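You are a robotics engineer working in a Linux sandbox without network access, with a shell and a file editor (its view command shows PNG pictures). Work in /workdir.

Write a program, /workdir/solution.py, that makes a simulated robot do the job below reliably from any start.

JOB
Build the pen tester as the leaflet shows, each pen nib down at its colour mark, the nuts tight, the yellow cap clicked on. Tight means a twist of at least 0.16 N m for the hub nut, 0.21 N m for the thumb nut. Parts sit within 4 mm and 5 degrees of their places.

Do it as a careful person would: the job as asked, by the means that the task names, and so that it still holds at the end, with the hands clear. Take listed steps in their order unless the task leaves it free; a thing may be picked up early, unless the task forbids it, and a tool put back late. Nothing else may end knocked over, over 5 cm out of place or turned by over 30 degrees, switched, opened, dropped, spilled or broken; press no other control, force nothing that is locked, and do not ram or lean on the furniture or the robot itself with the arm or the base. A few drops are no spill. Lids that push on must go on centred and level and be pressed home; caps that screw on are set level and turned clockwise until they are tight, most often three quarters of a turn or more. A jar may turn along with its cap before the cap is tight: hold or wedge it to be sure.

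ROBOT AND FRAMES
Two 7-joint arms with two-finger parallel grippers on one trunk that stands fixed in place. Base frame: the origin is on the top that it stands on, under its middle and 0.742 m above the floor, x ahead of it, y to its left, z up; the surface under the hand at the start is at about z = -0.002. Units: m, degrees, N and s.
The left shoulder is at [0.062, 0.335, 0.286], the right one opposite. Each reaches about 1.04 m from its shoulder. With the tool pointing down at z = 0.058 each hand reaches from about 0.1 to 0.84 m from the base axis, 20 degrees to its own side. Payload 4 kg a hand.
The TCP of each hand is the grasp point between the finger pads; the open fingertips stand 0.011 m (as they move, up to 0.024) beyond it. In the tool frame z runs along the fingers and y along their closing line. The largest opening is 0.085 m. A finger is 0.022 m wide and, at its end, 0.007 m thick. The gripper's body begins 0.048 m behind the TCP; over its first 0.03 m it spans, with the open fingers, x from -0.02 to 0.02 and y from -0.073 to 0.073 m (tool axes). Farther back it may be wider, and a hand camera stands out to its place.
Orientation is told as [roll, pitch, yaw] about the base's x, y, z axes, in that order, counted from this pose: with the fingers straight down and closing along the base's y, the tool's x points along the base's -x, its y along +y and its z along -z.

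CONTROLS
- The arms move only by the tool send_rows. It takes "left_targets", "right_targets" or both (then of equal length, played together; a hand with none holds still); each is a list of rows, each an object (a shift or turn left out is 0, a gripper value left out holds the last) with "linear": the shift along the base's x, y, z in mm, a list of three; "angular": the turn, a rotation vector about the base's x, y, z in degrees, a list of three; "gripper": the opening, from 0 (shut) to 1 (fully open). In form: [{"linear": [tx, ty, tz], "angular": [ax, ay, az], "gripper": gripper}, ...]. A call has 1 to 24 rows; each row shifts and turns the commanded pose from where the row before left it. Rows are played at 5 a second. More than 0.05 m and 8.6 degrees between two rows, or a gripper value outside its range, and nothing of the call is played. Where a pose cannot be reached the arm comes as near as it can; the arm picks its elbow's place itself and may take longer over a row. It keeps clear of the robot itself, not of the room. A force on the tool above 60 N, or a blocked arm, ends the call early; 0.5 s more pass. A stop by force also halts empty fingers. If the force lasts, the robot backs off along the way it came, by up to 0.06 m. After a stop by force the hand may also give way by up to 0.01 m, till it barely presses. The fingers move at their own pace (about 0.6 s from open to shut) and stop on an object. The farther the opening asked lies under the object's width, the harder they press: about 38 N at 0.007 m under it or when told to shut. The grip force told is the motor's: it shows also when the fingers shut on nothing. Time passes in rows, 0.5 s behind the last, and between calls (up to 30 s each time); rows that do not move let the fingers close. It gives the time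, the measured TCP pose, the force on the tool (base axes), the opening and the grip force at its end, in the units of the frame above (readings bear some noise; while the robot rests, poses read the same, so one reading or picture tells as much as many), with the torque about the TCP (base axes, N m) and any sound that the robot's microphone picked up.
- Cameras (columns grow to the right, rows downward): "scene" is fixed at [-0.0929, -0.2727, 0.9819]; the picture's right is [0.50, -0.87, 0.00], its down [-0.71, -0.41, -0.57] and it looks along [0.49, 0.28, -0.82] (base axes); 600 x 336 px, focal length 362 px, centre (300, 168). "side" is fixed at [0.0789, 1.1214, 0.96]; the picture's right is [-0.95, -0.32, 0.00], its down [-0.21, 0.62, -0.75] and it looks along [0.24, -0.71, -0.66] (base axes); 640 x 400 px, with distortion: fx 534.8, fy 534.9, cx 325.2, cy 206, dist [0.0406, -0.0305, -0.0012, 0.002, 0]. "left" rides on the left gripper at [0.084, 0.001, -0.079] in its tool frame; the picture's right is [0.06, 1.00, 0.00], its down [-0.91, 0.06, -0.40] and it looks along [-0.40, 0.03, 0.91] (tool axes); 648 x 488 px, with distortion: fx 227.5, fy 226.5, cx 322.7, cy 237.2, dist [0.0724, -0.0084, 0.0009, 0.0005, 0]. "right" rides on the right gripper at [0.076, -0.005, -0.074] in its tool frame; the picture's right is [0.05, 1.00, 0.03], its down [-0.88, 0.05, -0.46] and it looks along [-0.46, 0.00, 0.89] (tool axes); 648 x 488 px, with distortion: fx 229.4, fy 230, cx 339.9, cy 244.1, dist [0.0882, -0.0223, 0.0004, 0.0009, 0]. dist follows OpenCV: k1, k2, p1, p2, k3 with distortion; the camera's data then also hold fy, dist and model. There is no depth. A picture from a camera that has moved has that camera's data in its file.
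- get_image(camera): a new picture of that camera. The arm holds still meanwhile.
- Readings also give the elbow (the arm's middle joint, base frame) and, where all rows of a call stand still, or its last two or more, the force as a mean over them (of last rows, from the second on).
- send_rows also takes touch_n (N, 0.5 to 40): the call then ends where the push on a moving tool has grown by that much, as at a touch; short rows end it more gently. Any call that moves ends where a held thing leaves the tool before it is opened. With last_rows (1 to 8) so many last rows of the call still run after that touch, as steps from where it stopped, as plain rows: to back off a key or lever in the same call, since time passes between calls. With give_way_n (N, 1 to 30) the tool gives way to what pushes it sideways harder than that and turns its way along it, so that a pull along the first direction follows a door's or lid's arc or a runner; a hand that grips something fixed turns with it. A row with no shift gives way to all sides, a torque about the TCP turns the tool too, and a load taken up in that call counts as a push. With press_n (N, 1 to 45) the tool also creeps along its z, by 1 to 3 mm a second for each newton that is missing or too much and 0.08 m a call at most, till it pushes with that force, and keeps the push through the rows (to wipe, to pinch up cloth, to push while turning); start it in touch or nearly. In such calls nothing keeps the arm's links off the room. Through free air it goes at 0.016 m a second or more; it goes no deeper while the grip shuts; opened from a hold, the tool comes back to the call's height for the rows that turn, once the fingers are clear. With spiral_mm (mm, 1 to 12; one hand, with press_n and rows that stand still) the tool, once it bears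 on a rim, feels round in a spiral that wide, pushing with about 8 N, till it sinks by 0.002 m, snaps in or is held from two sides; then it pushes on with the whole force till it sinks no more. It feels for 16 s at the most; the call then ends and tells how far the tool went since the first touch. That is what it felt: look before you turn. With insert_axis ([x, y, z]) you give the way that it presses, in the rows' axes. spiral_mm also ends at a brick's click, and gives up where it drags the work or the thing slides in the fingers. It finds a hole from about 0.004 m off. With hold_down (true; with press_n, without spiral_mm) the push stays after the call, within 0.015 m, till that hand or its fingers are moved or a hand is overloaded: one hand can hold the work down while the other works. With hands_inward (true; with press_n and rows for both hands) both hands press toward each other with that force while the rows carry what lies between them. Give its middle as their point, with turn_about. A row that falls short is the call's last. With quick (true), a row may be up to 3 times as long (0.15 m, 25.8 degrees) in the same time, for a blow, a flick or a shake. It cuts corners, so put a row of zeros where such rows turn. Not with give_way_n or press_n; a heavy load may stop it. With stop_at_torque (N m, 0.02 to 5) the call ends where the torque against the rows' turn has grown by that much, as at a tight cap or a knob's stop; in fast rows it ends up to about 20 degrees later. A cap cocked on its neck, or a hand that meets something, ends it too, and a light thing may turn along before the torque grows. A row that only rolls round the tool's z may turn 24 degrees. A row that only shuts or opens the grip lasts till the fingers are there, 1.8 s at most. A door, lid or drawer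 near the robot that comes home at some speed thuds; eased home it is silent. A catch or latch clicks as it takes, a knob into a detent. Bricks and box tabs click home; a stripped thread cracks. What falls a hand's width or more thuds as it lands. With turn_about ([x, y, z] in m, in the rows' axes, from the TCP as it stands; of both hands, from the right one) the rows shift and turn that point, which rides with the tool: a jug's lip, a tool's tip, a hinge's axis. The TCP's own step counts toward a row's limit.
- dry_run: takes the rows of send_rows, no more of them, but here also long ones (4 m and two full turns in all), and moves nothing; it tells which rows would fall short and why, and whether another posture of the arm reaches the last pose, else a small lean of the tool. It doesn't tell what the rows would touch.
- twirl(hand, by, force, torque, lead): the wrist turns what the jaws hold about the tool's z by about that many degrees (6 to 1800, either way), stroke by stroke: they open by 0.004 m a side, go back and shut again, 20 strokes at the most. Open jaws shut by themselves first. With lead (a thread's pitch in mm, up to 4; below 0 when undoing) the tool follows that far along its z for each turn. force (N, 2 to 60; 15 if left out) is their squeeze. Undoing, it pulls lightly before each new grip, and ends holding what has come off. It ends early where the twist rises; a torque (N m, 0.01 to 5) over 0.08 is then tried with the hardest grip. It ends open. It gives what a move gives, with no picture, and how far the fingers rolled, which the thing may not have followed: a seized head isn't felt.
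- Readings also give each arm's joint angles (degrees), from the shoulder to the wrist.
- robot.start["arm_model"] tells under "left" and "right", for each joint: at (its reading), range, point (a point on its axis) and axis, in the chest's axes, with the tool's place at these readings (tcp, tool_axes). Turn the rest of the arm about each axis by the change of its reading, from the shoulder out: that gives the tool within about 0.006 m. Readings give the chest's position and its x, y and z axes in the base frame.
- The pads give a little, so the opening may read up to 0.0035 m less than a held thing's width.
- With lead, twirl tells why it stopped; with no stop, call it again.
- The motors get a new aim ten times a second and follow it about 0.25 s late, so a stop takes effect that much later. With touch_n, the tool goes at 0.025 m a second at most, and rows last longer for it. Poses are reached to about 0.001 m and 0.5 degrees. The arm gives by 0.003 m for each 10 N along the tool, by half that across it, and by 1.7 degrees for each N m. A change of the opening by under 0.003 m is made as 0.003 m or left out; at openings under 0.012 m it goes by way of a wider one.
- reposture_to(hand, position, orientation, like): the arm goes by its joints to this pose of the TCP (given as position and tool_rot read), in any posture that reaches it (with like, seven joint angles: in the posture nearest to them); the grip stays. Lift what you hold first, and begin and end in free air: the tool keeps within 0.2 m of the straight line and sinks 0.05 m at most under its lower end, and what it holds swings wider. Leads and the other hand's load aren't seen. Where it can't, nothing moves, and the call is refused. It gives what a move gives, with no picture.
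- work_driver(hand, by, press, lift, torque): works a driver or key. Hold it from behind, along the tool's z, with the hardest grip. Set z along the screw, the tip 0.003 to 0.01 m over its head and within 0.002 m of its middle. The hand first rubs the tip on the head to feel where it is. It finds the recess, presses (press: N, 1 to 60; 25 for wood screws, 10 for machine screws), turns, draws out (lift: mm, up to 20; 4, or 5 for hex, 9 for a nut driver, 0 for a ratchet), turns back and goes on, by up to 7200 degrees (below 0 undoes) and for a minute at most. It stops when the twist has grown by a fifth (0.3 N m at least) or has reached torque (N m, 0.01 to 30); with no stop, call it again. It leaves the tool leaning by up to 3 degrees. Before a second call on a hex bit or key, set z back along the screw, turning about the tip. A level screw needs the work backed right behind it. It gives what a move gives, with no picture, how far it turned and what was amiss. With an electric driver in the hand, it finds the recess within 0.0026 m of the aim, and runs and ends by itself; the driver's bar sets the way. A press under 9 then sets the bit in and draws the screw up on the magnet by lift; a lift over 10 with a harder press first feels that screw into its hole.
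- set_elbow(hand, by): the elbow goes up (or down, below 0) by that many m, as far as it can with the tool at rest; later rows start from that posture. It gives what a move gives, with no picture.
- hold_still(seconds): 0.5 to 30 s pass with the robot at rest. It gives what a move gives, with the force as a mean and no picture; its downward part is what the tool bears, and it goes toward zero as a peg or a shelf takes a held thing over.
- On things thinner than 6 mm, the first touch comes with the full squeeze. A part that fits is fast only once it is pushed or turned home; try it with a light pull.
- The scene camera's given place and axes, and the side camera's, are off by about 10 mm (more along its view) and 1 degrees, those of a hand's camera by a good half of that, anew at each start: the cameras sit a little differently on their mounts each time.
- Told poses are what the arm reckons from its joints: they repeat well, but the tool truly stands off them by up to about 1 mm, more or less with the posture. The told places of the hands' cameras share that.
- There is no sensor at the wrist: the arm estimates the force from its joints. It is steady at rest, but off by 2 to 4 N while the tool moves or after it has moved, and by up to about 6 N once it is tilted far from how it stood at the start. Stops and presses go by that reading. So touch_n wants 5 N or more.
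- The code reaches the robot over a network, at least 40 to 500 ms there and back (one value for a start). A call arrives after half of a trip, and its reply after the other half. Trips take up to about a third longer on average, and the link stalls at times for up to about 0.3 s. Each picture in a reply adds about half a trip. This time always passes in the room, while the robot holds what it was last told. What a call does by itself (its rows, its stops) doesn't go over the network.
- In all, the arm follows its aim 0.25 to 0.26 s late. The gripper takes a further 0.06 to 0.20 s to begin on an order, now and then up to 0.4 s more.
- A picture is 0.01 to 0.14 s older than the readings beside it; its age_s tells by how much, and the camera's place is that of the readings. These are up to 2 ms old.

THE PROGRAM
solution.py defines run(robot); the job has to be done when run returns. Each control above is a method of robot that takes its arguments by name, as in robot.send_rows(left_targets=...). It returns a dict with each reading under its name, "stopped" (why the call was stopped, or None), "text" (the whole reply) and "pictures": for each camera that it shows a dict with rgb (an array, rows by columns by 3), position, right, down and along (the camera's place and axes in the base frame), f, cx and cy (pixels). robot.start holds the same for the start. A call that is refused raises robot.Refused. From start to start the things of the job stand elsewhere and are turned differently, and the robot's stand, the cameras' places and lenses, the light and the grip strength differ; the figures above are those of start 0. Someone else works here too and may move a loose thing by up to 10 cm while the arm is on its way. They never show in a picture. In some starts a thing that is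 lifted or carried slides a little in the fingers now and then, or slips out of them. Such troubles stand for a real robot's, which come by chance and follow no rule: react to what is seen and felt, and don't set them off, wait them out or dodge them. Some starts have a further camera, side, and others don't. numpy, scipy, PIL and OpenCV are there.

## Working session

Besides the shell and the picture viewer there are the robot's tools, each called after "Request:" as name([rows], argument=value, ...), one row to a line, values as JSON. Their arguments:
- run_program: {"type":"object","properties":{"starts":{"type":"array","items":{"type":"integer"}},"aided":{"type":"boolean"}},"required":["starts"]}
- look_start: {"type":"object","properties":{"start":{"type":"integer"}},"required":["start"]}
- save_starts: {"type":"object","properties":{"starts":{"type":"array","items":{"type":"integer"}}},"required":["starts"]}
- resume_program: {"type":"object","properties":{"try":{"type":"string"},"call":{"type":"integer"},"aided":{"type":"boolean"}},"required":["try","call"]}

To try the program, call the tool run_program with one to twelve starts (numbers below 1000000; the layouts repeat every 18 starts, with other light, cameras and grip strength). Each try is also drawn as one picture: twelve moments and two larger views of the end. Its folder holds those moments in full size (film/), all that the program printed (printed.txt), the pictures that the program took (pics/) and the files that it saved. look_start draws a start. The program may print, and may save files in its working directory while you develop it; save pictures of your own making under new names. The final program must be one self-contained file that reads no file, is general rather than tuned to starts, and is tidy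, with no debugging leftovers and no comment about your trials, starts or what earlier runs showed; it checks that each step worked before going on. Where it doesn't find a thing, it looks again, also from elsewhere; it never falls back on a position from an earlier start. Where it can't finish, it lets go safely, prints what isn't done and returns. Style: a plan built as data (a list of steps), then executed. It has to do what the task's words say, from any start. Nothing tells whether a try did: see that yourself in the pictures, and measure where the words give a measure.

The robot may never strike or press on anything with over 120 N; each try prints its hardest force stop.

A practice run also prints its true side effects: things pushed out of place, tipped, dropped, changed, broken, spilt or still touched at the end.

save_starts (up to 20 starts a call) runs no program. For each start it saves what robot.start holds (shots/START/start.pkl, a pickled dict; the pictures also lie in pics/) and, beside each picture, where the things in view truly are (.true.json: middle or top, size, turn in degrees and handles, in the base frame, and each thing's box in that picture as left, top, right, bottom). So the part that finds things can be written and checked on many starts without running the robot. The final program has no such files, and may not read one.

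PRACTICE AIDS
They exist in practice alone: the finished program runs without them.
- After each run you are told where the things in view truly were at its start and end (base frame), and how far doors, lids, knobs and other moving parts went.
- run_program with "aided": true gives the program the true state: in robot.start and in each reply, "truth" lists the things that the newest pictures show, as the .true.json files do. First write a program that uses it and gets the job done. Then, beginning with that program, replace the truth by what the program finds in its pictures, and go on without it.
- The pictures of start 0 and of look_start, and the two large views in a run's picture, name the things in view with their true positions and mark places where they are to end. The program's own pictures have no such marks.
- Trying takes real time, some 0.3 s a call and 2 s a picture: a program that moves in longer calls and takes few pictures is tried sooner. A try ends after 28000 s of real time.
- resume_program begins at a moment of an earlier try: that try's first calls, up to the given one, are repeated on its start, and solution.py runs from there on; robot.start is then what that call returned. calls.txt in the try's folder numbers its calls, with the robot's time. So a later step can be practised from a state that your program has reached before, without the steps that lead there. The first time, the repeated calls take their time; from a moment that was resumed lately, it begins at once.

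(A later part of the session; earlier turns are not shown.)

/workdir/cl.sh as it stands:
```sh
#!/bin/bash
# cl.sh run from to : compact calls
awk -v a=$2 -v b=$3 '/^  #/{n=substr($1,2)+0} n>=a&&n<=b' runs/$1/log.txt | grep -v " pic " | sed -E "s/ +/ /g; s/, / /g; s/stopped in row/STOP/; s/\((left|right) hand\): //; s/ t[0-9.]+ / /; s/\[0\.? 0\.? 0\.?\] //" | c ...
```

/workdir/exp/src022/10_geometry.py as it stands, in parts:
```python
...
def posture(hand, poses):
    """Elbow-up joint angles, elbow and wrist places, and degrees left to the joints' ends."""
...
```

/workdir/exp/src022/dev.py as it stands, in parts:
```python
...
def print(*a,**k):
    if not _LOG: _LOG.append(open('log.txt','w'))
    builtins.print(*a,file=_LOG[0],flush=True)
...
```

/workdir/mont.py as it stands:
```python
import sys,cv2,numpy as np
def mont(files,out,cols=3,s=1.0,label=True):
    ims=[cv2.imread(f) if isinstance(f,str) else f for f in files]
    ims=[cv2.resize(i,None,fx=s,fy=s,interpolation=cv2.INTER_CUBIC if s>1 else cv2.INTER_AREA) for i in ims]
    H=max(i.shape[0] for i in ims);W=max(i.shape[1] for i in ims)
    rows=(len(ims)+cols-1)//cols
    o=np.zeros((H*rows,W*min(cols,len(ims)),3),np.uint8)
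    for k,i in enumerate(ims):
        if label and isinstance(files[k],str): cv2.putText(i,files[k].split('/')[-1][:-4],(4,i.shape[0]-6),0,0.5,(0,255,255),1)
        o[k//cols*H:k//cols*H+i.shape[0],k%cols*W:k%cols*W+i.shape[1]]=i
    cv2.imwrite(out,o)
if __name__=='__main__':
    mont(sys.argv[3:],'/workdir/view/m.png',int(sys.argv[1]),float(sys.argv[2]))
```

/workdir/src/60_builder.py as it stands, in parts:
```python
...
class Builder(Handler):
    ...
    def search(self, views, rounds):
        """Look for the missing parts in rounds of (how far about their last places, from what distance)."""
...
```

```bash
cd /workdir && ./cl.sh 024_start98 150 180 250; cat src/dev.py | head -100
```

```text
 #150 l 10 [ -1.2 5.9 -167.1] [54.9] -> [0.3299 0.5474 0.0948] [0.3 -15.1 20.3] F[-3.0 -1.0 -0.3] M0.0 w0.0551 g0.1 q[-44 20 1 136 -32 12 -125] 
 locate wheel [1.4 0.7 0. ] 0.79
 #152 l 4 [-17.4 -6.1 -30. ] -> [0.3127 0.5409 0.065] [0.3 -15.1 20.1] F[-2.2 -0.1 -1.8] M-0.04 w0.0551 g0.1 q[-56 26 -13 140 -38 1 -117] 
 #153 l reposture_to -> [0.3131 0.5408 0.0662] [0.1 -14.9 20.1] F[-3.0 -0.7 -1.2] M-0.01 w0.0551 g0.0 q[-46 24 0 141 -77 7 -78] 
 locate wheel [0.7 0.1 0. ] 0.77
 #155 l 9 [ 9.7 3.5 -38.6] {'touch_n': 10} -> [0.3236 0.5443 0.0272] [0.1 -14.9 20.1] F[-2.9 0.8 -0.7] M-0.02 w0.0551 g0.0 q[-34 33 14 141 -117 16 -39] 
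 #156 l 1 [0.0] -> [0.3234 0.544 0.0274] [0.1 -14.9 20.1] F[-3.0 0.8 -0.7] M-0.02 w0.0391 g44.0 q[-34 33 14 141 -117 16 -39] 
 #157 l 2 [ 0. 0. 12.] -> [0.3227 0.544 0.0394] [0.1 -14.9 20.1] F[-2.7 -0.3 -1.5] M0.04 w0.0391 g43.7 q[-38 30 9 140 -111 12 -44] 
 #158 l 2 [ -7.2 -11.2 12.3] -> [0.3158 0.5329 0.0521] [-0.1 -13.2 24.8] F[-1.9 -2.1 -1.8] M0.05 w0.0391 g43.2 q[-48 27 -7 140 -107 1 -55] 
 #159 l 7 [ 84.7 -164.8 74.8] -> [0.4004 0.3672 0.1267] [-0.1 -20.5 -1.9] F[-2.7 -1.0 -1.4] M0.07 w0.0391 g44.0 q[-48 18 -45 139 -124 -12 -46] 
 #160 reposture_to REFUSED it found no way there; nothing moved
 #161 l 7 [ 18.2 -115.7 39.1] -> [0.419 0.2521 0.1664] [-0.2 -30.6 -8.7] F[-0.2 -1.8 -0.5] M0.09 w0.0391 g43.5 q[-2 8 -18 142 -89 -6 -96] 
 #162 l 2 [ 0.2 14.8 10. ] -> [0.4194 0.2667 0.1745] [0.0 -34.8 4.7] F[-3.9 -1.4 -2.4] M0.12 w0.0391 g44.2 q[-4 8 -29 144 -82 -20 -122] 
 #163 l 19 [-241.5 2.2 -33.5] -> [0.1766 0.2689 0.1414] [0.0 -14.8 125.5] F[-2.2 0.9 -0.9] M-0.09 w0.0391 g43.9 q[15 6 -24 142 -172 -47 -171] 
 #164 reposture_to REFUSED it found no way there; nothing moved
 locate shaft [-1.2 0.5 0. ] 0.69
 grip ('TRUE' [1.6 -0.5 -0.9] 0)
 #166 reposture_to REFUSED it found no way there; nothing moved
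 #167 l 5 [ 45.5 -64.5 -30. ] -> [0.2225 0.2044 0.1116] [0.1 -14.9 125.4] F[-2.2 -0.8 -0.5] M-0.04 w0.0391 g43.7 q[36 18 -8 133 -172 -44 -175] 
 grip ('TRUE' [0.8 -0.1 -0.5] 0)
 #169 l 2 [ 0. 0. -7.] -> [0.2228 0.2044 0.1048] [0.0 -14.9 125.4] F[-2.7 -0.5 -0.3] M-0.05 w0.0391 g43.6 q[36 20 -8 133 -172 -42 -176] 
 #170 l 13 [ -0.1 0.3 -43.8] {'touch_n': 8} -> [0.2227 0.2055 0.0629] [0.1 -14.9 125.9] F[-2.3 -1.3 4.2] M-0.02 w0.0391 g44.4 q[39 27 -4 136 -171 -32 -176] 
 short -0.1
 #171 l 1 [50.9] -> [0.2226 0.2055 0.061] [0.1 -14.9 125.9] F[-3.3 -1.1 -0.3] M-0.11 w0.0517 g0.0 q[39 27 -4 136 -171 -32 -176] 
 #172 l 4 [ 6.1 -8.3 38.7] -> [0.2286 0.1973 0.1003] [0.1 -14.9 125.9] F[-3.6 0.0 -2.5] M-0.15 w0.0517 g0.1 q[38 21 -5 132 -173 -42 -175] 
 #174 l 5 [-46.9 64.8 30. ] -> [0.1819 0.2621 0.1303] [0.1 -14.7 126.0] F[-1.9 -0.9 -0.1] M-0.05 w0.0517 g0.0 q[34 8 -5 142 -174 -44 -170] 
 #175 reposture_to REFUSED it found no way there; nothing moved
 locate wheel [0.1 0.3 0.4] 0.74
===== Step(action='fit' part='plate' place='spindle') try 0 call 176
 move total 36.1
 MOVE left [ 0.096 0.5853 0.0275 -100. -5. ] 0 [ 0.2851 0.3032 0.0757 175.7255 -5. ] 0
 #177 l reposture_to -> [0.3291 0.1945 0.1291] [13.9 -16.4 -40.9] F[1.4 3.7 10.5] M-0.11 w0.0528 g0.2 q[29 10 -13 144 -119 -19 -60] ['stopped the arm was blocked (hand on something outside)']
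fit plate at the spindle: the arm was stopped on its way
===== Step(action='fit' part='plate' place='spindle') try 1 call 177
 move total 36.5
 MOVE left [ 0.0956 0.5853 0.0275 -90. -5. ] 0 [ 0.285 0.3028 0.0757 165.7255 -5. ] 0
 #178 send_rows REFUSED row 1 steps farther than a row can; nothing moved
fit plate at the spindle: send_rows was refused: row 1 steps farther than a row can; nothing moved
===== Step(action='fit' part='plate' place='spindle') try 2 call 178
 move total 37.3
 MOVE left [ 0.0942 0.5871 0.0282 -70. -10. ] 0 [ 0.2871 0.3037 0.0763 -174.2745 -10. ] 0
 #179 send_rows REFUSED row 1 steps farther than a row can; nothing moved
fit plate at the spindle: send_rows was refused: row 1 steps farther than a row can; nothing moved
===== Step(action='fit' part='plate' place='spindle') try 3 call 179
 move total 37.2
 MOVE left [ 0.0956 0.5833 0.0282 -120. -10. ] 0 [ 0.2831 0.3033 0.0763 165.7255 -10. ] 0
 #180 send_rows REFUSED row 1 steps farther than a row can; nothing moved
fit plate at the spindle: send_rows was refused: row 1 steps farther than a row can; nothing moved
===== Step(action='fit' part='plate' place='spindle') try 4 call 180
 move total 36.3
 MOVE left [ 0.096 0.5853 0.0275 -100. -5. ] 0 [ 0.2851 0.3035 0.0757 -174.2745 -5. ] 0


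# ----- development harness (not part of the final program) -----
import pickle, time, traceback, zlib, base64, builtins, os, io, sys
np.set_printoptions(suppress=True, precision=4, linewidth=220)
_LOG=[]; NOTES=[]; CKPT={}
def print(*a,**k):
    if not _LOG: _LOG.append(open('log.txt','w'))
    builtins.print(*a,file=_LOG[0],flush=True)
LAST=[""]
class GaveUp(BaseException): pass
def tell(s,e=None):
    LAST.append(s)
    if not (DROP and 'slipped' in s): builtins.print(s[:110])
    if e and not isinstance(e,Setback): print(traceback.format_exc())
    if DROP and isinstance(e,Impasse): raise GaveUp()
DROP=globals().get('DROP'); SKIP=set()
if DROP:
    _carry=Builder.carry_out; _pick=Builder.pick
    def carry(b,step):
        try: return _carry(b,step)
        except GaveUp:
            print('   TRUTH',[(t['name'],t['centre'],t['tilt']) for t in REC.things.values()])
            if step.part in('bearing','plate','pillar','bridge',None): raise
            SKIP.add(step.part if step.part=='hub nut' else step.place); b.bench.missing=[]; b.headroom=0; return True
    def pick(b,move):
        REC.drop=RNG[0].uniform(0,1.1)*np.linalg.norm(move.goal.top-move.start.top) if RNG[0].random()<DROP.get(move.start.kind,0)*(b.tries<3) else None
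        REC.b=b; _pick(b,move)
    Builder.carry_out=carry; Builder.pick=pick; RNG=[]
class _P(pickle.Pickler):
    def persistent_id(s,o):
        if isinstance(o,Recorder): return 'robot'
        if isinstance(o,type) and globals().get(o.__name__) is o and o.__name__!='Rotation': return o.__name__
class _U(pickle.Unpickler):
    def persistent_load(s,n): return REC if n=='robot' else globals()[n]
def dumps(o):
    f=io.BytesIO(); _P(f,4).dump(o); return f.getvalue()
def checkpoint(b,step):
    if b.bench: CKPT[REC.n]=dumps((b,PLAN.index(step)))
    if globals().get('STOP_AT')==PLAN.index(step): raise GaveUp()
    if DROP and b.tries>=7: raise GaveUp()
    REC.things={}
    return DROP and (step.action in('tighten','click') or step.part in SKIP or step.place in SKIP)
def restore(b):
    if 'STATE' not in globals(): return b,0
    b,k=_U(io.BytesIO(zlib.decompress(base64.b64decode(STATE)))).load()
    for a in b.arms: a.reply=REC.start
    if b.tries: b.recover()
    return b,k
_NAME={'drive wheel':'wheel','thrust bearing':'bearing','test plate':'plate','pillar':'pillar','pen bridge':'bridge','guide bush':'bush','test pen':'pen','pen weight':'weight','shaft cap':'cap'}
def true_slide(arm):
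    p=arm.to_room(arm.held); T=[t for t in REC.truth or [] if _NAME.get(t['name'])==p.kind and np.linalg.norm(t['centre']-p.middle)<0.03]
    return ('TRUE',((T[0]['centre']-p.middle)@arm.axes*1000).round(1).tolist(),T[0]['tilt']) if T else ''
class Recorder:
    def __init__(s, robot):
        s.robot=robot; s.start=robot.start; s.Refused=robot.Refused; s.log=[('start',{},robot.start)]; s.truth=robot.start.get('truth'); s.n=0; s.t=0; s.drop=None; s.things={}
    def __getattr__(s,name):
        if name.startswith('__'): raise AttributeError(name)
        def f(**k):
            s.n+=1
            if s.drop is not None and name=='send_rows' and len(k)==1 and s.b.move.arm.held and s.b.move.arm.hand+'_targets' in k:
                rows=[*k.values()][0]
                for i,row in enumerate(rows[:18]):
                    s.drop-=np.linalg.norm(row.get('linear',[0]))/1000
                    if s.drop<0:
                        rows[:]=(rows+[{},{},{},{},{}])[:i+6]; row['gripper']=(s.b.move.arm.held.width+0.014)/0.085; rows[i+3]['gripper']=0.0
                        s.robot.send_rows(**k); rows[:]=[{'gripper':0.0}]; s.drop=None; print('   FORCED'); break
            try: r=getattr(s.robot,name)(**k)
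            except s.Refused as e:
                s.log.append((name,k,str(e))); print(f'  #{s.n} {name} REFUSED {e}'); raise
            s.log.append((name,k,r))
            if name=='get_image':
                s.truth=r.get('truth'); s.things.update({(t['name'],*np.round(t['centre'],2)):t for t in s.truth or [] if t['tilt']>5}); print(f'  #{s.n} pic {k["camera"]}')
                s.log[-1]=(name,k,{**r,'pictures':{c:{**p,'rgb':None} for c,p in r['pictures'].items()}})
            elif name=='dry_run': print(f'  #{s.n} dry {r["text"][:200]}')
            else:
                h=k.get('hand') or ('left' if 'left_targets' in k else 'right'); s.t=r['t']
                rows=k.get(h+'_targets',[])
                d=np.sum([x.get('linear',[0,0,0]) for x in rows],0) if rows else ''
                o={a:b for a,b in k.items() if not a.endswith('targets') and a not in('hand','like','position','orientation','insert_axis')}
                g=[round(float(x['gripper'])*85,1) for x in rows if 'gripper' in x][:1]
                extra=[l.replace('; the commanded pose is now the measured one','') for l in r['text'].split('\n') if not l.startswith(('t:','left_','right_','left joints','right joints','chest','stops so'))]
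                extra=[l for l in extra if not l.startswith('hardest') or l not in LAST and not LAST.insert(0,l)]
                print(f"  #{s.n} t{r['t']} {h[0]} {name if name!='send_rows' else len(rows)} {np.round(d,1) if rows else ''} {g or ''} {o or ''} -> {r[h+'_position']} {r[h+'_tool_rot']} F{r[h+'_wrist_force']} M{r[h+'_moment'][2]} w{r[h+'_grip_width']} g{r[h+'_finger_force']} q{np.round(r[h+'_joint angles']).astype(int).tolist()} {extra or ''}")
            return r
        return f
_run=run
def run(robot):
    global REC
    REC=Recorder(robot); t=time.time(); c=time.process_time()
    if DROP: RNG.append(np.random.default_rng(int(abs(sum(robot.start['left_position'])+sum(robot.start['pictures']['left']['position']))*1e6)))
    try: _run(REC)
    except GaveUp: builtins.print('gave up')
    except Exception: print(traceback.format_exc()); builtins.print(traceback.format_exc()[-300:])
    finally:
        pickle.dump(REC.log,open('log.pkl','wb')); pickle.dump(CKPT,open('ckpt.pkl','wb')); open('notes.pkl','wb').write(dumps(NOTES))
        builtins.print('real',round(time.time()-t),'cpu',round(time.process_time()-c))
```

```bash
cd /workdir && cat t23.py t31.py lib.py ed.py mk.sh; ls runs | tail -40 | tr '\n' ' '
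```

```text
import re,glob,numpy as np,sys
for d in sorted(sum((glob.glob(f'runs/{a}*') for a in sys.argv[1:]),[])):
    bad=[]
    for l in open(d+'/log.txt'):
        m=re.match(r'  #(\d+) .* q\[([^\]]*)\]',l)
        if m:
            q=np.array(m[2].split(','),int)
            if int(m[1])>8 and (abs(q[4])>110 or abs(q[2])>80): bad.append(int(m[1]))
    if bad: print(d[5:],len(bad),[b for b in bad if b-1 not in bad and b-2 not in bad])
from lib import *
d,n,name,place=sys.argv[1:5]
R=Run(d); b=R.state(int(n)); B=b.bench; b.dead_ends=[]
m=B.mouth(place); seat=Part(name,B.scale,[*m.top[:2],B.origin[2]],B.axes); seat=B.seat=seat.moved((seat.shape.seat*B.scale+seat.shape.proud)*UP)
p=[p for p in B.loose if p.name==name][0]; print(p.middle,p.lean)
for i in range(3):
    mv=b.next_move(p,seat)
    if not mv: break
    P=mv.start.hand_poses(mv.grip)[mv.first]
    print(mv.arm.hand,P,round(mv.grip.lean),'bite',round(1000*mv.grip.bite(),1),mv.goal.hand_poses(mv.grip)[mv.last],posture(mv.arm.hand,P)[0].round(),clearance(*arm_balls(mv.arm.hand,P,hand_balls(mv.grip.width+PLAY)),stand_solids()[:5]+stand_solids()[5::3]))
    b.dead_ends.append(P)
import glob,pickle,sys,time,types
for _f in sorted(glob.glob('/workdir/src/[0-9]*.py')): exec(compile(open(_f).read(),_f,'exec'))
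np.set_printoptions(suppress=True,precision=4,linewidth=200)
from mont import mont
def plane(v,o,a,b,ra,rb,res,grid=0.01):
    A=np.arange(ra[0],ra[1],res);B=np.arange(rb[1],rb[0],-res)
    P=np.array(o)+A[None,:,None]*np.array(a)+B[:,None,None]*np.array(b)
    uv=v.project(P).astype(np.float32)
    im=cv2.remap(v.rgb[:,:,::-1].copy(),uv[...,0],uv[...,1],cv2.INTER_CUBIC)
    im=(255*(im/255.)**0.7).astype(np.uint8); o=im.copy()
    for g in np.arange(np.ceil(ra[0]/grid),ra[1]/grid):
        x=int(round((g*grid-ra[0])/res)); cv2.line(o,(x,0),(x,9999),(0,255,255))
        if g%2==0: cv2.putText(im,str(int(round(g*grid*1000))),(x-8,10),0,0.35,(0,0,255))
    for g in np.arange(np.ceil(rb[0]/grid),rb[1]/grid):
        x=int(round((rb[1]-g*grid)/res)); cv2.line(o,(0,x),(9999,x),(0,255,255)); cv2.putText(im,str(int(round(g*grid*1000))),(0,x+3),0,0.35,(0,0,255))
    return cv2.addWeighted(im,0.85,o,0.15,0)
def elev(v,xy,ra,rb,res,grid=0.01):
    d=np.array([xy[0],xy[1],0])-v.eye; d[2]=0; d=unit(d)
    return plane(v,[xy[0],xy[1],0],np.cross(d,[0,0,1]),[0,0,1],ra,rb,res,grid)
def crop(v,P,half=40,z=4,pts=None):
    c=v.project(np.array(P,float)); M=np.array([[z,0,half*z-c[0]*z],[0,z,half*z-c[1]*z]])
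    im=cv2.warpAffine(v.rgb[:,:,::-1].copy(),M,(round(2*half*z),)*2,flags=cv2.INTER_CUBIC)
    if pts is not None:
        for u,s in zip((v.project(pts)-c+half)*z,v.shows(pts)): cv2.circle(im,(int(round(u[0])),int(round(u[1]))),0,(0,255,0) if s else (0,0,255),1)
    return im
def load4():
    log=pickle.load(open('/workdir/runs/004_start3/log.pkl','rb')); y=pickle.load(open('/workdir/exp/fix4.pkl','rb'))
    tt={h:np.zeros(3,np.float32) for h in SIDE}; fix={'left':y[:6],'right':y[6:12]}
    V=[View(l[2],types.SimpleNamespace(hand=l[0],camera_fix=fix[l[0]],table_tone=tt[l[0]],position=l[3],axes=Rotation.from_euler('xyz',l[4],degrees=True).as_matrix()@TOOL_DOWN,opening=0.085)) for l in log]
    for v,d in zip(V,y[14:].reshape(-1,3)): v.told_eye+=d
    return V
def loadlog(d,upto=None):
    log=pickle.load(open(f'/workdir/runs/{d}/log.pkl','rb'))
    arms={h:Arm(types.SimpleNamespace(start=log[0][2]),h) for h in SIDE}; V=[]
    for i,(n,k,r) in enumerate(log[:upto]):
        if n=='get_image':
            if k['camera'] in SIDE: V.append(View(r['pictures'][k['camera']],arms[k['camera']])); V[-1].n=i; V[-1].truth=r.get('truth')
        elif isinstance(r,dict) and 'left_position' in r:
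            for a in arms.values(): a.reply=r
    return V
TRUE={0:(.274,-.002),1:(.281,-.003),2:(.308,-.002),3:(.308,-.004),4:(.279,-.003),5:(.296,0.),6:(.274,-.004),7:(.298,-.001),8:(.292,-.005),9:(.3,-.003),10:(.268,-.003),11:(.305,-.005),12:(.27,-.002),13:(.272,-.006),14:(.271,-.003),15:(.266,-.004),16:(.281,-.007),17:(.304,-.009)}
def things(V):
    T={}
    for v in V:
        for t in v.truth or []: T[(t['name'],tuple(np.round(t['centre'],2)))]=t
    return list(T.values())
def scene(s,run='012'):
    import os
    f=f'/workdir/cache/{run}_{s}.pkl'; V=loadlog(f'{run}_start{s}')
    if not os.path.exists(f):
        B=Bench(V[:14]); calibrate(V); B.measure_base(V[-4:])
        pickle.dump((B,{v.hand:(v.fix,v.table_tone) for v in V}),open(f,'wb'))
    B,c=pickle.load(open(f,'rb'))
    for v in V: v.fix[:],v.table_tone[:]=c[v.hand]
    return V,B
NAME={'drive wheel':'wheel','thrust bearing':'bearing','test plate':'plate','pillar':'pillar','pen bridge':'bridge','guide bush':'bush','test pen':'pen','pen weight':'weight','shaft cap':'cap'}
import io,os
REC=types.SimpleNamespace(n=0,truth=None); NOTES=[]
class _U(pickle.Unpickler):
    def persistent_load(s,n): return REC if n=='robot' else globals()[n]
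Builder.dead_ends=[]
def loads(b): return _U(io.BytesIO(b)).load()
class Run:
    def __init__(s,d):
        s.d=d=f'/workdir/runs/{d}'; s.log=pickle.load(open(d+'/log.pkl','rb')); s.ck=pickle.load(open(d+'/ckpt.pkl','rb')); s.notes=loads(open(d+'/notes.pkl','rb').read())
        ns=[i for i,l in enumerate(s.log) if l[0]=='get_image']
        fs=sorted((f for f in os.listdir(d+'/pics') if f.endswith('png')),key=lambda f:int(f.split('_')[0]))
        fs=fs[len(s.log[0][2].get('pictures') or []):]
        if len(fs)!=len(ns): print('PICS',len(fs),len(ns))
        s.files=dict(zip(ns,fs)); s.ns=ns
        s.arms={a.hand:a for a in s.state(1e9).arms} if s.ck else {h:Arm(types.SimpleNamespace(start=s.log[0][2]),h) for h in SIDE}
    def state(s,n): return loads(s.ck[max([k for k in s.ck if k<=n] or [min(s.ck)])])[0]
    def view(s,n):
        _,k,r=s.log[n]; a=s.arms[k['camera']]
        a.reply=next(l[2] for l in s.log[n::-1] if isinstance(l[2],dict) and 'left_position' in l[2])
        v=View({**r['pictures'][a.hand],'rgb':cv2.imread(f'{s.d}/pics/{s.files[n]}')[...,::-1].copy()},a); v.n=n; v.truth=r.get('truth'); return v
    def views(s,a,b): return [s.view(n) for n in s.ns if a<=n<=b]
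def label(im,t): cv2.putText(im,str(t),(3,12),0,0.42,(0,255,255)); return im
def sub(f,a,b):
    import glob
    f=glob.glob(f'/workdir/src/{f}*')[0] if '/' not in f else f
    s=open(f).read(); assert s.count(a)==1,(f,a,s.count(a)); open(f,'w').write(s.replace(a,b))
def redef(f,name,new):
    """replace a whole def (function or method) by name"""
    import glob,re
    f=glob.glob(f'/workdir/src/{f}*')[0]; L=open(f).read().split('\n')
    i=[k for k,l in enumerate(L) if re.match(rf'\s*def {name}\(',l)]; assert len(i)==1,(name,i); i=i[0]
    ind=len(L[i])-len(L[i].lstrip()); j=i+1
    while j<len(L) and (not L[j].strip() or len(L[j])-len(L[j].lstrip())>ind): j+=1
    while not L[j-1].strip(): j-=1
    if not new: j+=1+(ind==0)
    open(f,'w').write('\n'.join(L[:i]+(new.strip('\n').split('\n') if new else [])+L[j:]))
#!/bin/bash
cd /workdir; cat src/[0-9]*.py "$@" src/dev.py > solution.py; python3 -m py_compile solution.py; rm -rf __pycache__
020_start74 020_start75 020_start76 020_start77 020_start78 020_start79 020_start82 020_start84 020_start87 020_start89 021_start78 021_start79 021_start87 021_start89 022_start60 022_start69 022_start71 022_start90 022_start91 022_start92 022_start93 022_start95 023_start80 023_start81 023_start83 023_start85 023_start86 023_start88 023_start92 023_start94 023_start95 024_start22 024_start63 024_start64 024_start66 024_start70 024_start94 024_start96 024_start97 024_start98 
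```

```bash
cd /workdir && cat src/60_builder.py src/70_plan.py
```

```text
# ---------------------------------------------------------------------------
# The steps of the job
# ---------------------------------------------------------------------------

class Builder(Handler):
    """Each step ends with a check and raises Setback if it did not work."""

    def survey(self):
        """Find the bench, the base and all the parts."""
        views = self.look_round(np.array([0.29, 0.17, 0.51]) + 0.01 * self.variety(3))
        bench = self.bench = Bench(views)
        self.headroom, close = 0.16, []
        views += self.tour(bench.free_cells(), 0.33)
        for x, y, _ in sorted(PINS.values()):
            close += self.tour(bench.at(x, y, 0.1)[None], 0.17, close)
        calibrate(views + close)
        bench.measure_base(close)
        print('   base0', bench.origin, bearing(bench.axes[:, 0]), bench.scale)  # DEV
        bench.measure_base(close, self.feel_base())
        print('   base', bench.origin, bearing(bench.axes[:, 0]), bench.scale, bench.level, [arm.camera_fix for arm in self.arms])  # DEV
        bench.missing = [Part(step.part, bench.scale, bench.origin) for step in PLAN if step.action == "fit"]
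        find_parts(bench, views + close, False)
        self.search(views + close, [(0, 0.33), (np.inf, 0.3), (np.inf, 0.24)])

    def feel_base(self):
        """The height of the base's top, from a touch with the closed fingertips."""
        poses = np.concatenate([pose_for(self.bench.at(x, 0, 0.012), tip_depth(0) * UP, np.arange(0, 360, 15))
                                for x in (-0.05, 0.05)])
        gaps = np.array([self.gaps(arm, poses, hand_balls(0), self.bench.solids()) for arm in self.arms])
        arm = self.send_either(shifted(poses, 0.17 * UP), np.where(gaps > 0.01, 0, np.inf), 0.0)
        above = arm.pose
        arm.line(shifted(above, -0.17 * UP), 0.025)
        arm.line(shifted(above, -0.186 * UP), 0.004, touch_n=6)
        arm.press(6)
        height = arm.position[2] - tip_depth(0)
        arm.glide(above, 0.025)
        if abs(height - self.bench.origin[2]) > 0.006:
            raise Setback("the base was not felt where it was seen")
        return height

    def search(self, views, rounds):
        """Look for the missing parts in rounds of (how far about their last places, from what distance)."""
        bench = self.bench
        tester = Grid(bench.origin, BASE_SIZE[:2] / 2, 0.03, bench.axes).cells(bench.origin[2] + 0.025)
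        for reach, distance in itertools.takewhile(lambda _: bench.missing, rounds):
            self.headroom = max(part.height for part in bench.missing) + 0.01
            cells = np.concatenate([bench.free_cells(), tester.reshape(-1, 3)])
            away = np.min([np.linalg.norm((cells - part.top)[:, :2], axis=1) for part in bench.missing], 0)
            for _ in range(1 if reach == np.inf else 2):
                views += self.tour(cells[away < reach], distance, views)
            for doubtful in find_parts(bench, views, True)[:len(bench.missing) + 2]:
                if any(part.name == doubtful.name for part in bench.missing):
                    print('   DOUBT', doubtful.name)  # DEV
                    close = self.tour(doubtful.middle[None], 0.17, views)
                    close += self.tour(doubtful.middle[None], 0.17, views + close)
                    find_parts(bench, close, True, 0.75 * SURE if (reach, distance) == rounds[-1] else SURE)
                    views += close
        self.headroom = 0.0
        bench.loose = [self.right_way_round(part) if part.lies and len(part.blind_bore) else part
                       for part in bench.loose]

    def right_way_round(self, part):
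        """Look at both ends of a lying part to see which one has the bore."""
        views = []
        for side in (-1, 1):
            with contextlib.suppress(Setback):
                views.append(self.look_at(part.middle, 0.17, UP + 1.2 * side * part.axes[:, 2]))
        return part.flipped() if part.reversed_in(views) else part

    def empty_hands(self):
        """Put down what a hand still holds, or note that it has been dropped."""
        for arm in self.arms:
            if arm.held and arm.spans(arm.held.width):
                self.set_aside(arm)
            elif arm.held:
                self.bench.missing.append(arm.to_room(arm.held))
                arm.let_go(arm.held.width)

    def fit(self, name, place):
        """Bring a part to its place on the tester."""
        bench, mouth = self.bench, self.bench.mouth(place)
        seat = Part(name, bench.scale, [*mouth.top[:2], bench.origin[2]], bench.axes)
        seat = bench.seat = seat.moved((seat.shape.seat * bench.scale + seat.shape.proud) * UP)
        for _ in range(9):
            if any(part.name == name for part in bench.missing):
                self.search([], [(0.1, 0.24), (0.25, 0.28), (np.inf, 0.33), (np.inf, 0.27)])
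            if any(part.name == name for part in bench.missing):
                raise Impasse(f"the {name} was not found")
            parts = sorted((part for part in bench.loose if part.name == name),
                           key=lambda part: bench.base().distance(part.middle))
            if any(bench.accept(part, place) for part in parts):
                return
            move = next(filter(None, (self.next_move(part, seat) for part in parts)), None)
            if not move and parts[0].lies and self.roll_clear(parts[0]):
                continue
            if not move:
                # Something else may have been taken for the part, so the next try looks for it anew.
                bench.missing.append(parts[0])
                raise Impasse(f"no hand can get at the {name}")
            print('   MOVE', move.arm.hand, move.start.hand_poses(move.grip)[move.first], round(move.start.lean), move.goal.hand_poses(move.grip)[move.last], round(move.goal.lean))  # DEV
            self.pick(move)
            placed = self.put(move.arm, move.goal, move.last, mouth if move.goal is seat else None)
            bench.loose.append(placed)
            if move.goal is seat:
                seen = self.look_after(move.arm, placed, 0.0035 + seat.shape.sway, 0.004 + seat.shape.proud)
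                if not seen:
                    bench.lose(placed)
                    raise Setback(f"the {name} does not sit at its place")
                bench.loose[-1] = seen
        raise Setback(f"the {name} did not get to its place")

    def look_after(self, arm, part, reach, rise):
        """The part that the hand has just left, as it is seen from two sides; None if it is not there."""
        views = [arm.picture()]
        with contextlib.suppress(Setback):
            views.append(self.peek(arm, arm.pose, part))
        return self.locate(part, views, reach, rise)

    def over(self, part, wanted):
        """Bring a hand over a fitted part, with room to twist by up to `wanted` degrees.

        Returns the hand, the part as it is seen from there and the yaws that the hand can go through.
        """
        held, twists, options = part.by_sides(0), np.arange(-120.0, 121.0, 10.0), []
        for arm in self.arms:
            yaws = bearing(part.top - SHOULDER[arm.hand]) + 180 + twists
            poses = pose_for(part.top, held.top, yaws)
            strain = self.strain(arm, part, poses, held.width) + 2 * (arm is not self.active)
            widest = 1.7 * elbow_room(arm.hand, poses, self.room()) / ELBOW_STRAY
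            options += [(strain[a:b + 1].max() + 10 * max(1, wanted / (yaws[b] - yaws[a]))
                         + abs(wrap((yaws[a] + yaws[b]) / 2 - arm.pose[3])) / 200, arm, yaws[a:b + 1])
                        for a, b in itertools.combinations(range(len(yaws)), 2) if yaws[b] - yaws[a] < widest]
        cost, arm, yaws = min(options, key=lambda option: option[0])
        if cost == np.inf:
            raise Setback(f"no hand can get at the {part.name}")
        self.use(arm)
        view = self.peek(arm, pose_for(part.top + APPROACH * UP, held.top, yaws.mean()), part, 2 * part.radius + PLAY)
        part = self.locate(part, [view], 0.003) or part
        self.travel(arm, [pose_for(part.top + APPROACH * UP, held.top, yaws.mean())])
        arm.raise_elbow(self.room(), 0.02)
        return arm, self.locate(part, [view, arm.picture()], 0.002, part.shape.proud) or part, yaws

    def check_home(self, arm, part, place):
        """Look whether a nut or the cap has gone all the way down."""
        home = part.moved((self.bench.at(0, 0, part.shape.seat) - part.top) * UP)
        seen = self.look_after(arm, home, 0.002, part.shape.proud + 0.001)
        if seen and abs(seen.top[2] - home.top[2]) < 0.0035:
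            self.bench.built[place, part.kind] = home
        else:
            raise Setback(f"the {part.name} is not all the way down")

    def click(self, name, place):
        """Press on the cap with the closed fingertips, harder and harder till it is heard or felt to snap."""
        def snapped():
            return any("snap" in sound for either in self.arms for sound in either.heard)

        arm, cap, yaws = self.over(self.bench.built[place, name], 10)
        above, heights = arm.pose, []
        arm.set_opening(0.0)
        arm.line(pose_for(cap.top - 0.002 * UP, [0, 0, tip_depth(0)], yaws.mean()), 0.004, touch_n=6)
        for force in (6, 18, 27, 36, 45):
            arm.press(force)
            heights.append(arm.position[2])
            if snapped():
                break
        arm.glide(above)
        arm.set_opening(2 * cap.radius + PLAY)
        print('   cap', (1000 * (np.array(heights) - heights[0])).round(1))  # DEV
        if not snapped() and np.ptp(heights) < 0.0012 and self.tries < 2:
            raise Setback("the cap did not click")
        self.check_home(arm, cap, place)

    def tighten(self, name, place):
        """Run a nut down its thread stroke by stroke, then twist it till it resists well over the asked torque."""
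        arm, nut, yaws = self.over(self.bench.built[place, name], 240)
        width, yaw, idle_torques = 2 * nut.radius, yaws.mean(), []
        if not arm.line(pose_for(nut.top, nut.by_sides(0).top, yaw), 0.005, touch_n=10):
            arm.line(shifted(arm.pose, 0.002 * UP))
        lowest = arm.pose[2] + self.bench.at(0, 0, nut.shape.seat)[2] - nut.top[2]

        def twist(to, pitch=0.0):
            nonlocal yaw
            end = [*nut.top[:2], max(lowest, arm.pose[2] + pitch * (to - yaw) / 360), to, 0]
            poses, yaw = np.linspace([*arm.pose[:3], yaw, 0], end, math.ceil(abs(to - yaw) / 10 - 0.01) + 1), to
            if not arm.play(poses[1:]):
                raise Setback(f"the hand was stopped while it turned the {name}")

        def holds_fast():
            """Whether the torque gets high, or the nut stands while its corners work the hardest grip apart."""
            arm.set_opening(0.0)
            torques, openings = [0.0, 0.0], [arm.opening]
            while yaw > max(yaws[0], yaws[-1] - 60) and sorted(torques)[-2] < AMPLE_TORQUE:
                twist(yaw - 3)
                torques.append(arm.read("moment")[2] - np.mean(idle_torques))
                openings.append(arm.opening)
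            return sorted(torques)[-2] >= (TIGHT_TORQUE[name] if np.ptp(openings) > 0.00045 else AMPLE_TORQUE)

        try:
            for _ in range(math.ceil((3 + (arm.pose[2] - lowest) / THREAD_PITCH) * 360 / np.ptp(yaws))):
                idle_torques.append(arm.read("moment")[2])
                twist(yaws[-1])
                idle_torques.append(arm.read("moment")[2])
                arm.set_opening(width - 0.0045)
                if not arm.spans(width):
                    raise Setback(f"the fingers did not get hold of the {name}")
                if arm.pose[2] < lowest + 0.0002 and holds_fast():
                    break
                twist(yaws[0], pitch=THREAD_PITCH)
                arm.set_opening(width + 0.008)
            else:
                raise Setback(f"the {name} did not get tight")
        finally:
            arm.let_go(width)
        self.check_home(arm, nut, place)

    def read_marks(self):
        """Read from the side of the bridge which hole is marked for which pen."""
        bench, bridge = self.bench, self.bench.built["spindle", "bridge"]
        holes = [Part("hole", bench.scale, bridge.top + x * bench.scale * bridge.axes[:, 0])
                 for x, _ in BRIDGE_HOLES[1:4]]
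        front = -bridge.radius * bridge.axes[:, 1] - bridge.height / 2 * UP
        patch = np.array(list(itertools.product(np.linspace(-0.006, 0.006, 5), [0], (-0.002, 0, 0.002))))
        marks = [hole.top + front + patch @ bridge.axes.T for hole in holes]
        side = UP - 1.3 * bridge.axes[:, 1] + 0.1 * self.variety(3)
        view = self.look_at(bridge.top + front, 0.17, side)
        shares = np.array([[(colour_is(view.tones(mark), colour) & view.shows(mark)).mean() for mark in marks]
                           for colour in PEN_COLOURS])
        order = max(itertools.permutations(range(3)), key=lambda order: shares[range(3), order].sum())
        print('   marks', shares.round(2).tolist(), [view.tones(mark).mean(0).round(2) for mark in marks])  # DEV
        if (shares[range(3), order] > 0.25).sum() < 2:
            raise Setback("the colour marks could not be read")
        bench.places.update({f"{colour} mark": holes[n] for colour, n in zip(PEN_COLOURS, order)})

    def withdraw(self):
        """Take both hands away from the work."""
        if self.active:
            self.use(self.other(self.active))

    def carry_out(self, step):
        """Try a step till its check passes. False if it never does."""
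        impasses, self.dead_ends = 0, []
        for self.tries in range(12):
            try:
                print('=====', step, 'try', self.tries, 'call', REC.n)  # DEV
                if checkpoint(self, step): return True  # DEV
                self.empty_hands()
                getattr(self, step.action)(*filter(None, step[1:]))
                return True
            except (Setback, ValueError, IndexError, cv2.error) as setback:
                print(f"{describe(step)}: {setback}")
                tell(f"#{REC.n} {describe(step)}: {setback}", setback)  # DEV
                impasses += isinstance(setback, Impasse)
                if impasses == 2:
                    break
        return False
# ---------------------------------------------------------------------------
# The plan, in the leaflet's order
# ---------------------------------------------------------------------------

Step = namedtuple("Step", "action part place", defaults=(None, None))
STUDS = ("left stud", "right stud")
PLAN = [
    Step("survey"),
    Step("fit", "bearing", "spindle"),
    Step("fit", "wheel", "shaft"),
    Step("fit", "plate", "spindle"),
    Step("fit", "cap", "shaft"),
    Step("click", "cap", "shaft"),
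    Step("fit", "hub nut", "spindle"),
    Step("tighten", "hub nut", "spindle"),
    *(Step("fit", "pillar", stud) for stud in STUDS),
    Step("fit", "bridge", "spindle"),
    *(Step(action, "thumb nut", stud) for stud in STUDS for action in ("fit", "tighten")),
    Step("read_marks"),
    *(Step("fit", "bush", f"{colour} mark") for colour in PEN_COLOURS),
    *(Step("fit", f"{colour} pen", f"{colour} mark") for colour in PEN_COLOURS),
    *(Step("fit", "weight", f"{colour} mark") for colour in PEN_COLOURS),
    Step("withdraw"),
]


def describe(step):
    return " ".join(filter(None, (step.action.replace("_", " "), step.part, step.place and f"at the {step.place}")))


def run(robot):
    builder = Builder(robot)
    builder, first = restore(builder)  # DEV
    for number, step in enumerate(PLAN):
        if number < first: continue  # DEV
        if not builder.carry_out(step):
            builder.carry_out(PLAN[-1])
            print("Not done: " + "; ".join(map(describe, PLAN[number:-1] or [step])))
            return
    print("The pen tester is built.")
    tell("BUILT")  # DEV
```

```bash
cd /workdir && cat > t40.py <<'E'
from lib import *
import re
# model q6 at planned move ends, and the reposture calls with large joint differences
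Q=[];big=[]
for d in sorted(sum((glob.glob(f'runs/{a}*') for a in sys.argv[1:]),[])):
    step=''
    lastq={}
    for l in open(d+'/log.txt'):
        if l.startswith('====='): step=re.search(r"part='?([^',]*)",l)[1]
        m=re.match(r'\s+MOVE (\w+) \[([^\]]*)\] \S+ \[([^\]]*)\]',l)
        if m:
            q=[posture(m[1],np.array(m[k].split(),float))[0] for k in (2,3)]
            Q.append((d[5:],step,q[0][5],q[1][5],q[0][4],q[1][4]))
        m=re.match(r'  #(\d+) t\S+ (\w) (\w+) .*-> \[([^\]]*)\].* q\[([^\]]*)\]',l)
        if m:
            q=np.array(m[5].split(','),int)
            if m[3]=='reposture_to' and m[2] in lastq: big.append((d[5:],int(m[1]),np.abs(q-lastq[m[2]]),m[4].split(',')[2]))
            lastq[m[2]]=q
A=np.array([q[2:] for q in Q]); print(len(A))
print('q6 hist',np.histogram(A[:,:2].min(1),[-120,-20,0,10,15,20,30,40,120]))
import collections
print(collections.Counter(q[1] for q in Q if min(q[2:4])<15))
D=np.array([b[2].max() for b in big]); print(len(D),np.histogram(D,[0,30,45,60,75,90,120,150,400]))
for b in big:
    if b[2].max()>90 and b[1]>20: print(b)
E
python3 t40.py 018 019 021 022 023 024
```

```text
1063
q6 hist (array([ 27,   8,   7,  25,  84, 189, 263, 460]), array([-120,  -20,    0,   10,   15,   20,   30,   40,  120]))
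Counter({'weight': 16, 'bush': 15, 'wheel': 7, 'bearing': 6, 'cap': 5, 'thumb nut': 4, 'pillar': 3, 'red pen': 3, 'bridge': 3, 'plate': 2, 'hub nut': 2, 'green pen': 1})
2702 (array([ 961, 1238,  374,   66,   18,    9,   12,   24]), array([  0,  30,  45,  60,  75,  90, 120, 150, 400]))
('018_start42', 265, array([ 10,   1,  14,   0, 179,  94, 181]), ' 0.2433')
('018_start42', 268, array([  9,   1,  10,   1, 178,  84, 178]), ' 0.2728')
('018_start42', 687, array([ 54,  22,  79,   2, 138, 108, 132]), ' 0.1804')
('018_start42', 745, array([ 50,  19,  77,   1, 149, 145, 147]), ' 0.2522')
('018_start42', 834, array([ 57,  15,  72,   2, 155, 110, 150]), ' 0.2085')
('018_start45', 412, array([70, 18, 94,  2, 66,  7, 61]), ' 0.3706')
('018_start45', 754, array([ 31,   3,  41,   1, 121,  35, 116]), ' 0.1764')
('018_start51', 483, array([  9,   1,  13,   1, 157,  22, 155]), ' 0.0773')
('018_start51', 487, array([ 10,   1,  14,   1, 126,   4, 125]), ' 0.1123')
('018_start51', 731, array([ 10,   1,  13,   1, 161,  22, 159]), ' 0.0787')
('018_start51', 736, array([  8,   0,  12,   1, 162,  19, 163]), ' 0.1325')
('018_start51', 1363, array([ 46,  57, 107,   1, 124, 140,  99]), ' 0.2056')
('018_start51', 1405, array([ 21,   3,  29,   0,  99,   5, 105]), ' 0.0889')
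('018_start51', 1561, array([ 42,   6,  59,   2, 154, 110, 153]), ' 0.1968')
('018_start54', 478, array([ 33,   4,  47,   0, 160, 120, 158]), ' 0.2047')
('018_start54', 489, array([  3,   0,   5,   0, 112,   2, 110]), ' 0.1356')
('018_start54', 491, array([ 26,   5,  40,   1, 126,  23, 139]), ' 0.1357')
('018_start54', 496, array([  9,   1,  14,   0, 155,  26, 158]), ' 0.1606')
('018_start57', 779, array([ 47,  41,  96,   2, 132, 157, 114]), ' 0.25')
('019_start56', 655, array([ 12,   0,  15,   1, 162,  21, 161]), ' 0.1973')
('019_start58', 629, array([103,  30, 132,   1,  15,   5,  31]), ' 0.37')
('019_start58', 648, array([ 22,   6,  45,   0, 150, 148, 160]), ' 0.235')
('019_start59', 1040, array([ 59,  30,  89,   1, 140, 121, 132]), ' 0.2053')
('019_start59', 1264, array([ 23,   3,  32,   1, 145,   0, 150]), ' 0.1221')
('019_start59', 1294, array([ 60,  16,  87,   1, 174, 223, 148]), ' 0.3526')
('019_start61', 741, array([ 42,  23,  77,   1, 139, 150, 138]), ' 0.2213')
('019_start61', 811, array([ 69,  27, 101,   2, 145, 129, 131]), ' 0.2233')
('019_start61', 1096, array([  1,   0,   1,   0, 177,  26, 178]), ' 0.1964')
('019_start62', 583, array([ 29,  10,  43,   0, 100,   6, 113]), ' 0.0635')
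('019_start62', 696, array([62, 28, 91,  2, 24,  9, 37]), ' 0.3116')
('019_start65', 395, array([ 57,  30,  89,   1, 137, 120, 126]), ' 0.1984')
('019_start65', 794, array([ 31,   4,  40,   1, 101,  22,  99]), ' 0.1637')
('019_start65', 815, array([ 38,  12,  59,   1, 135,  94, 140]), ' 0.1934')
('019_start68', 795, array([ 97,  32, 130,   1,  17,   6,  34]), ' 0.3705')
('021_start78', 712, array([ 26,  21,  71,   2, 105,  15, 161]), ' 0.1081')
('021_start78', 791, array([ 10,   8,  73,   0, 112, 181, 166]), ' 0.1754')
('022_start69', 755, array([101,  18,  77,   2, 163, 174, 155]), ' 0.37')
('023_start88', 792, array([  4,   0,   5,   1, 178,  94, 179]), ' 0.2361')
('024_start70', 746, array([  7,   1,  10,   0, 168,  24, 172]), ' 0.1302')
('024_start98', 177, array([  5,   2,   8,   2,  55,  25, 110]), ' 0.1291')
```

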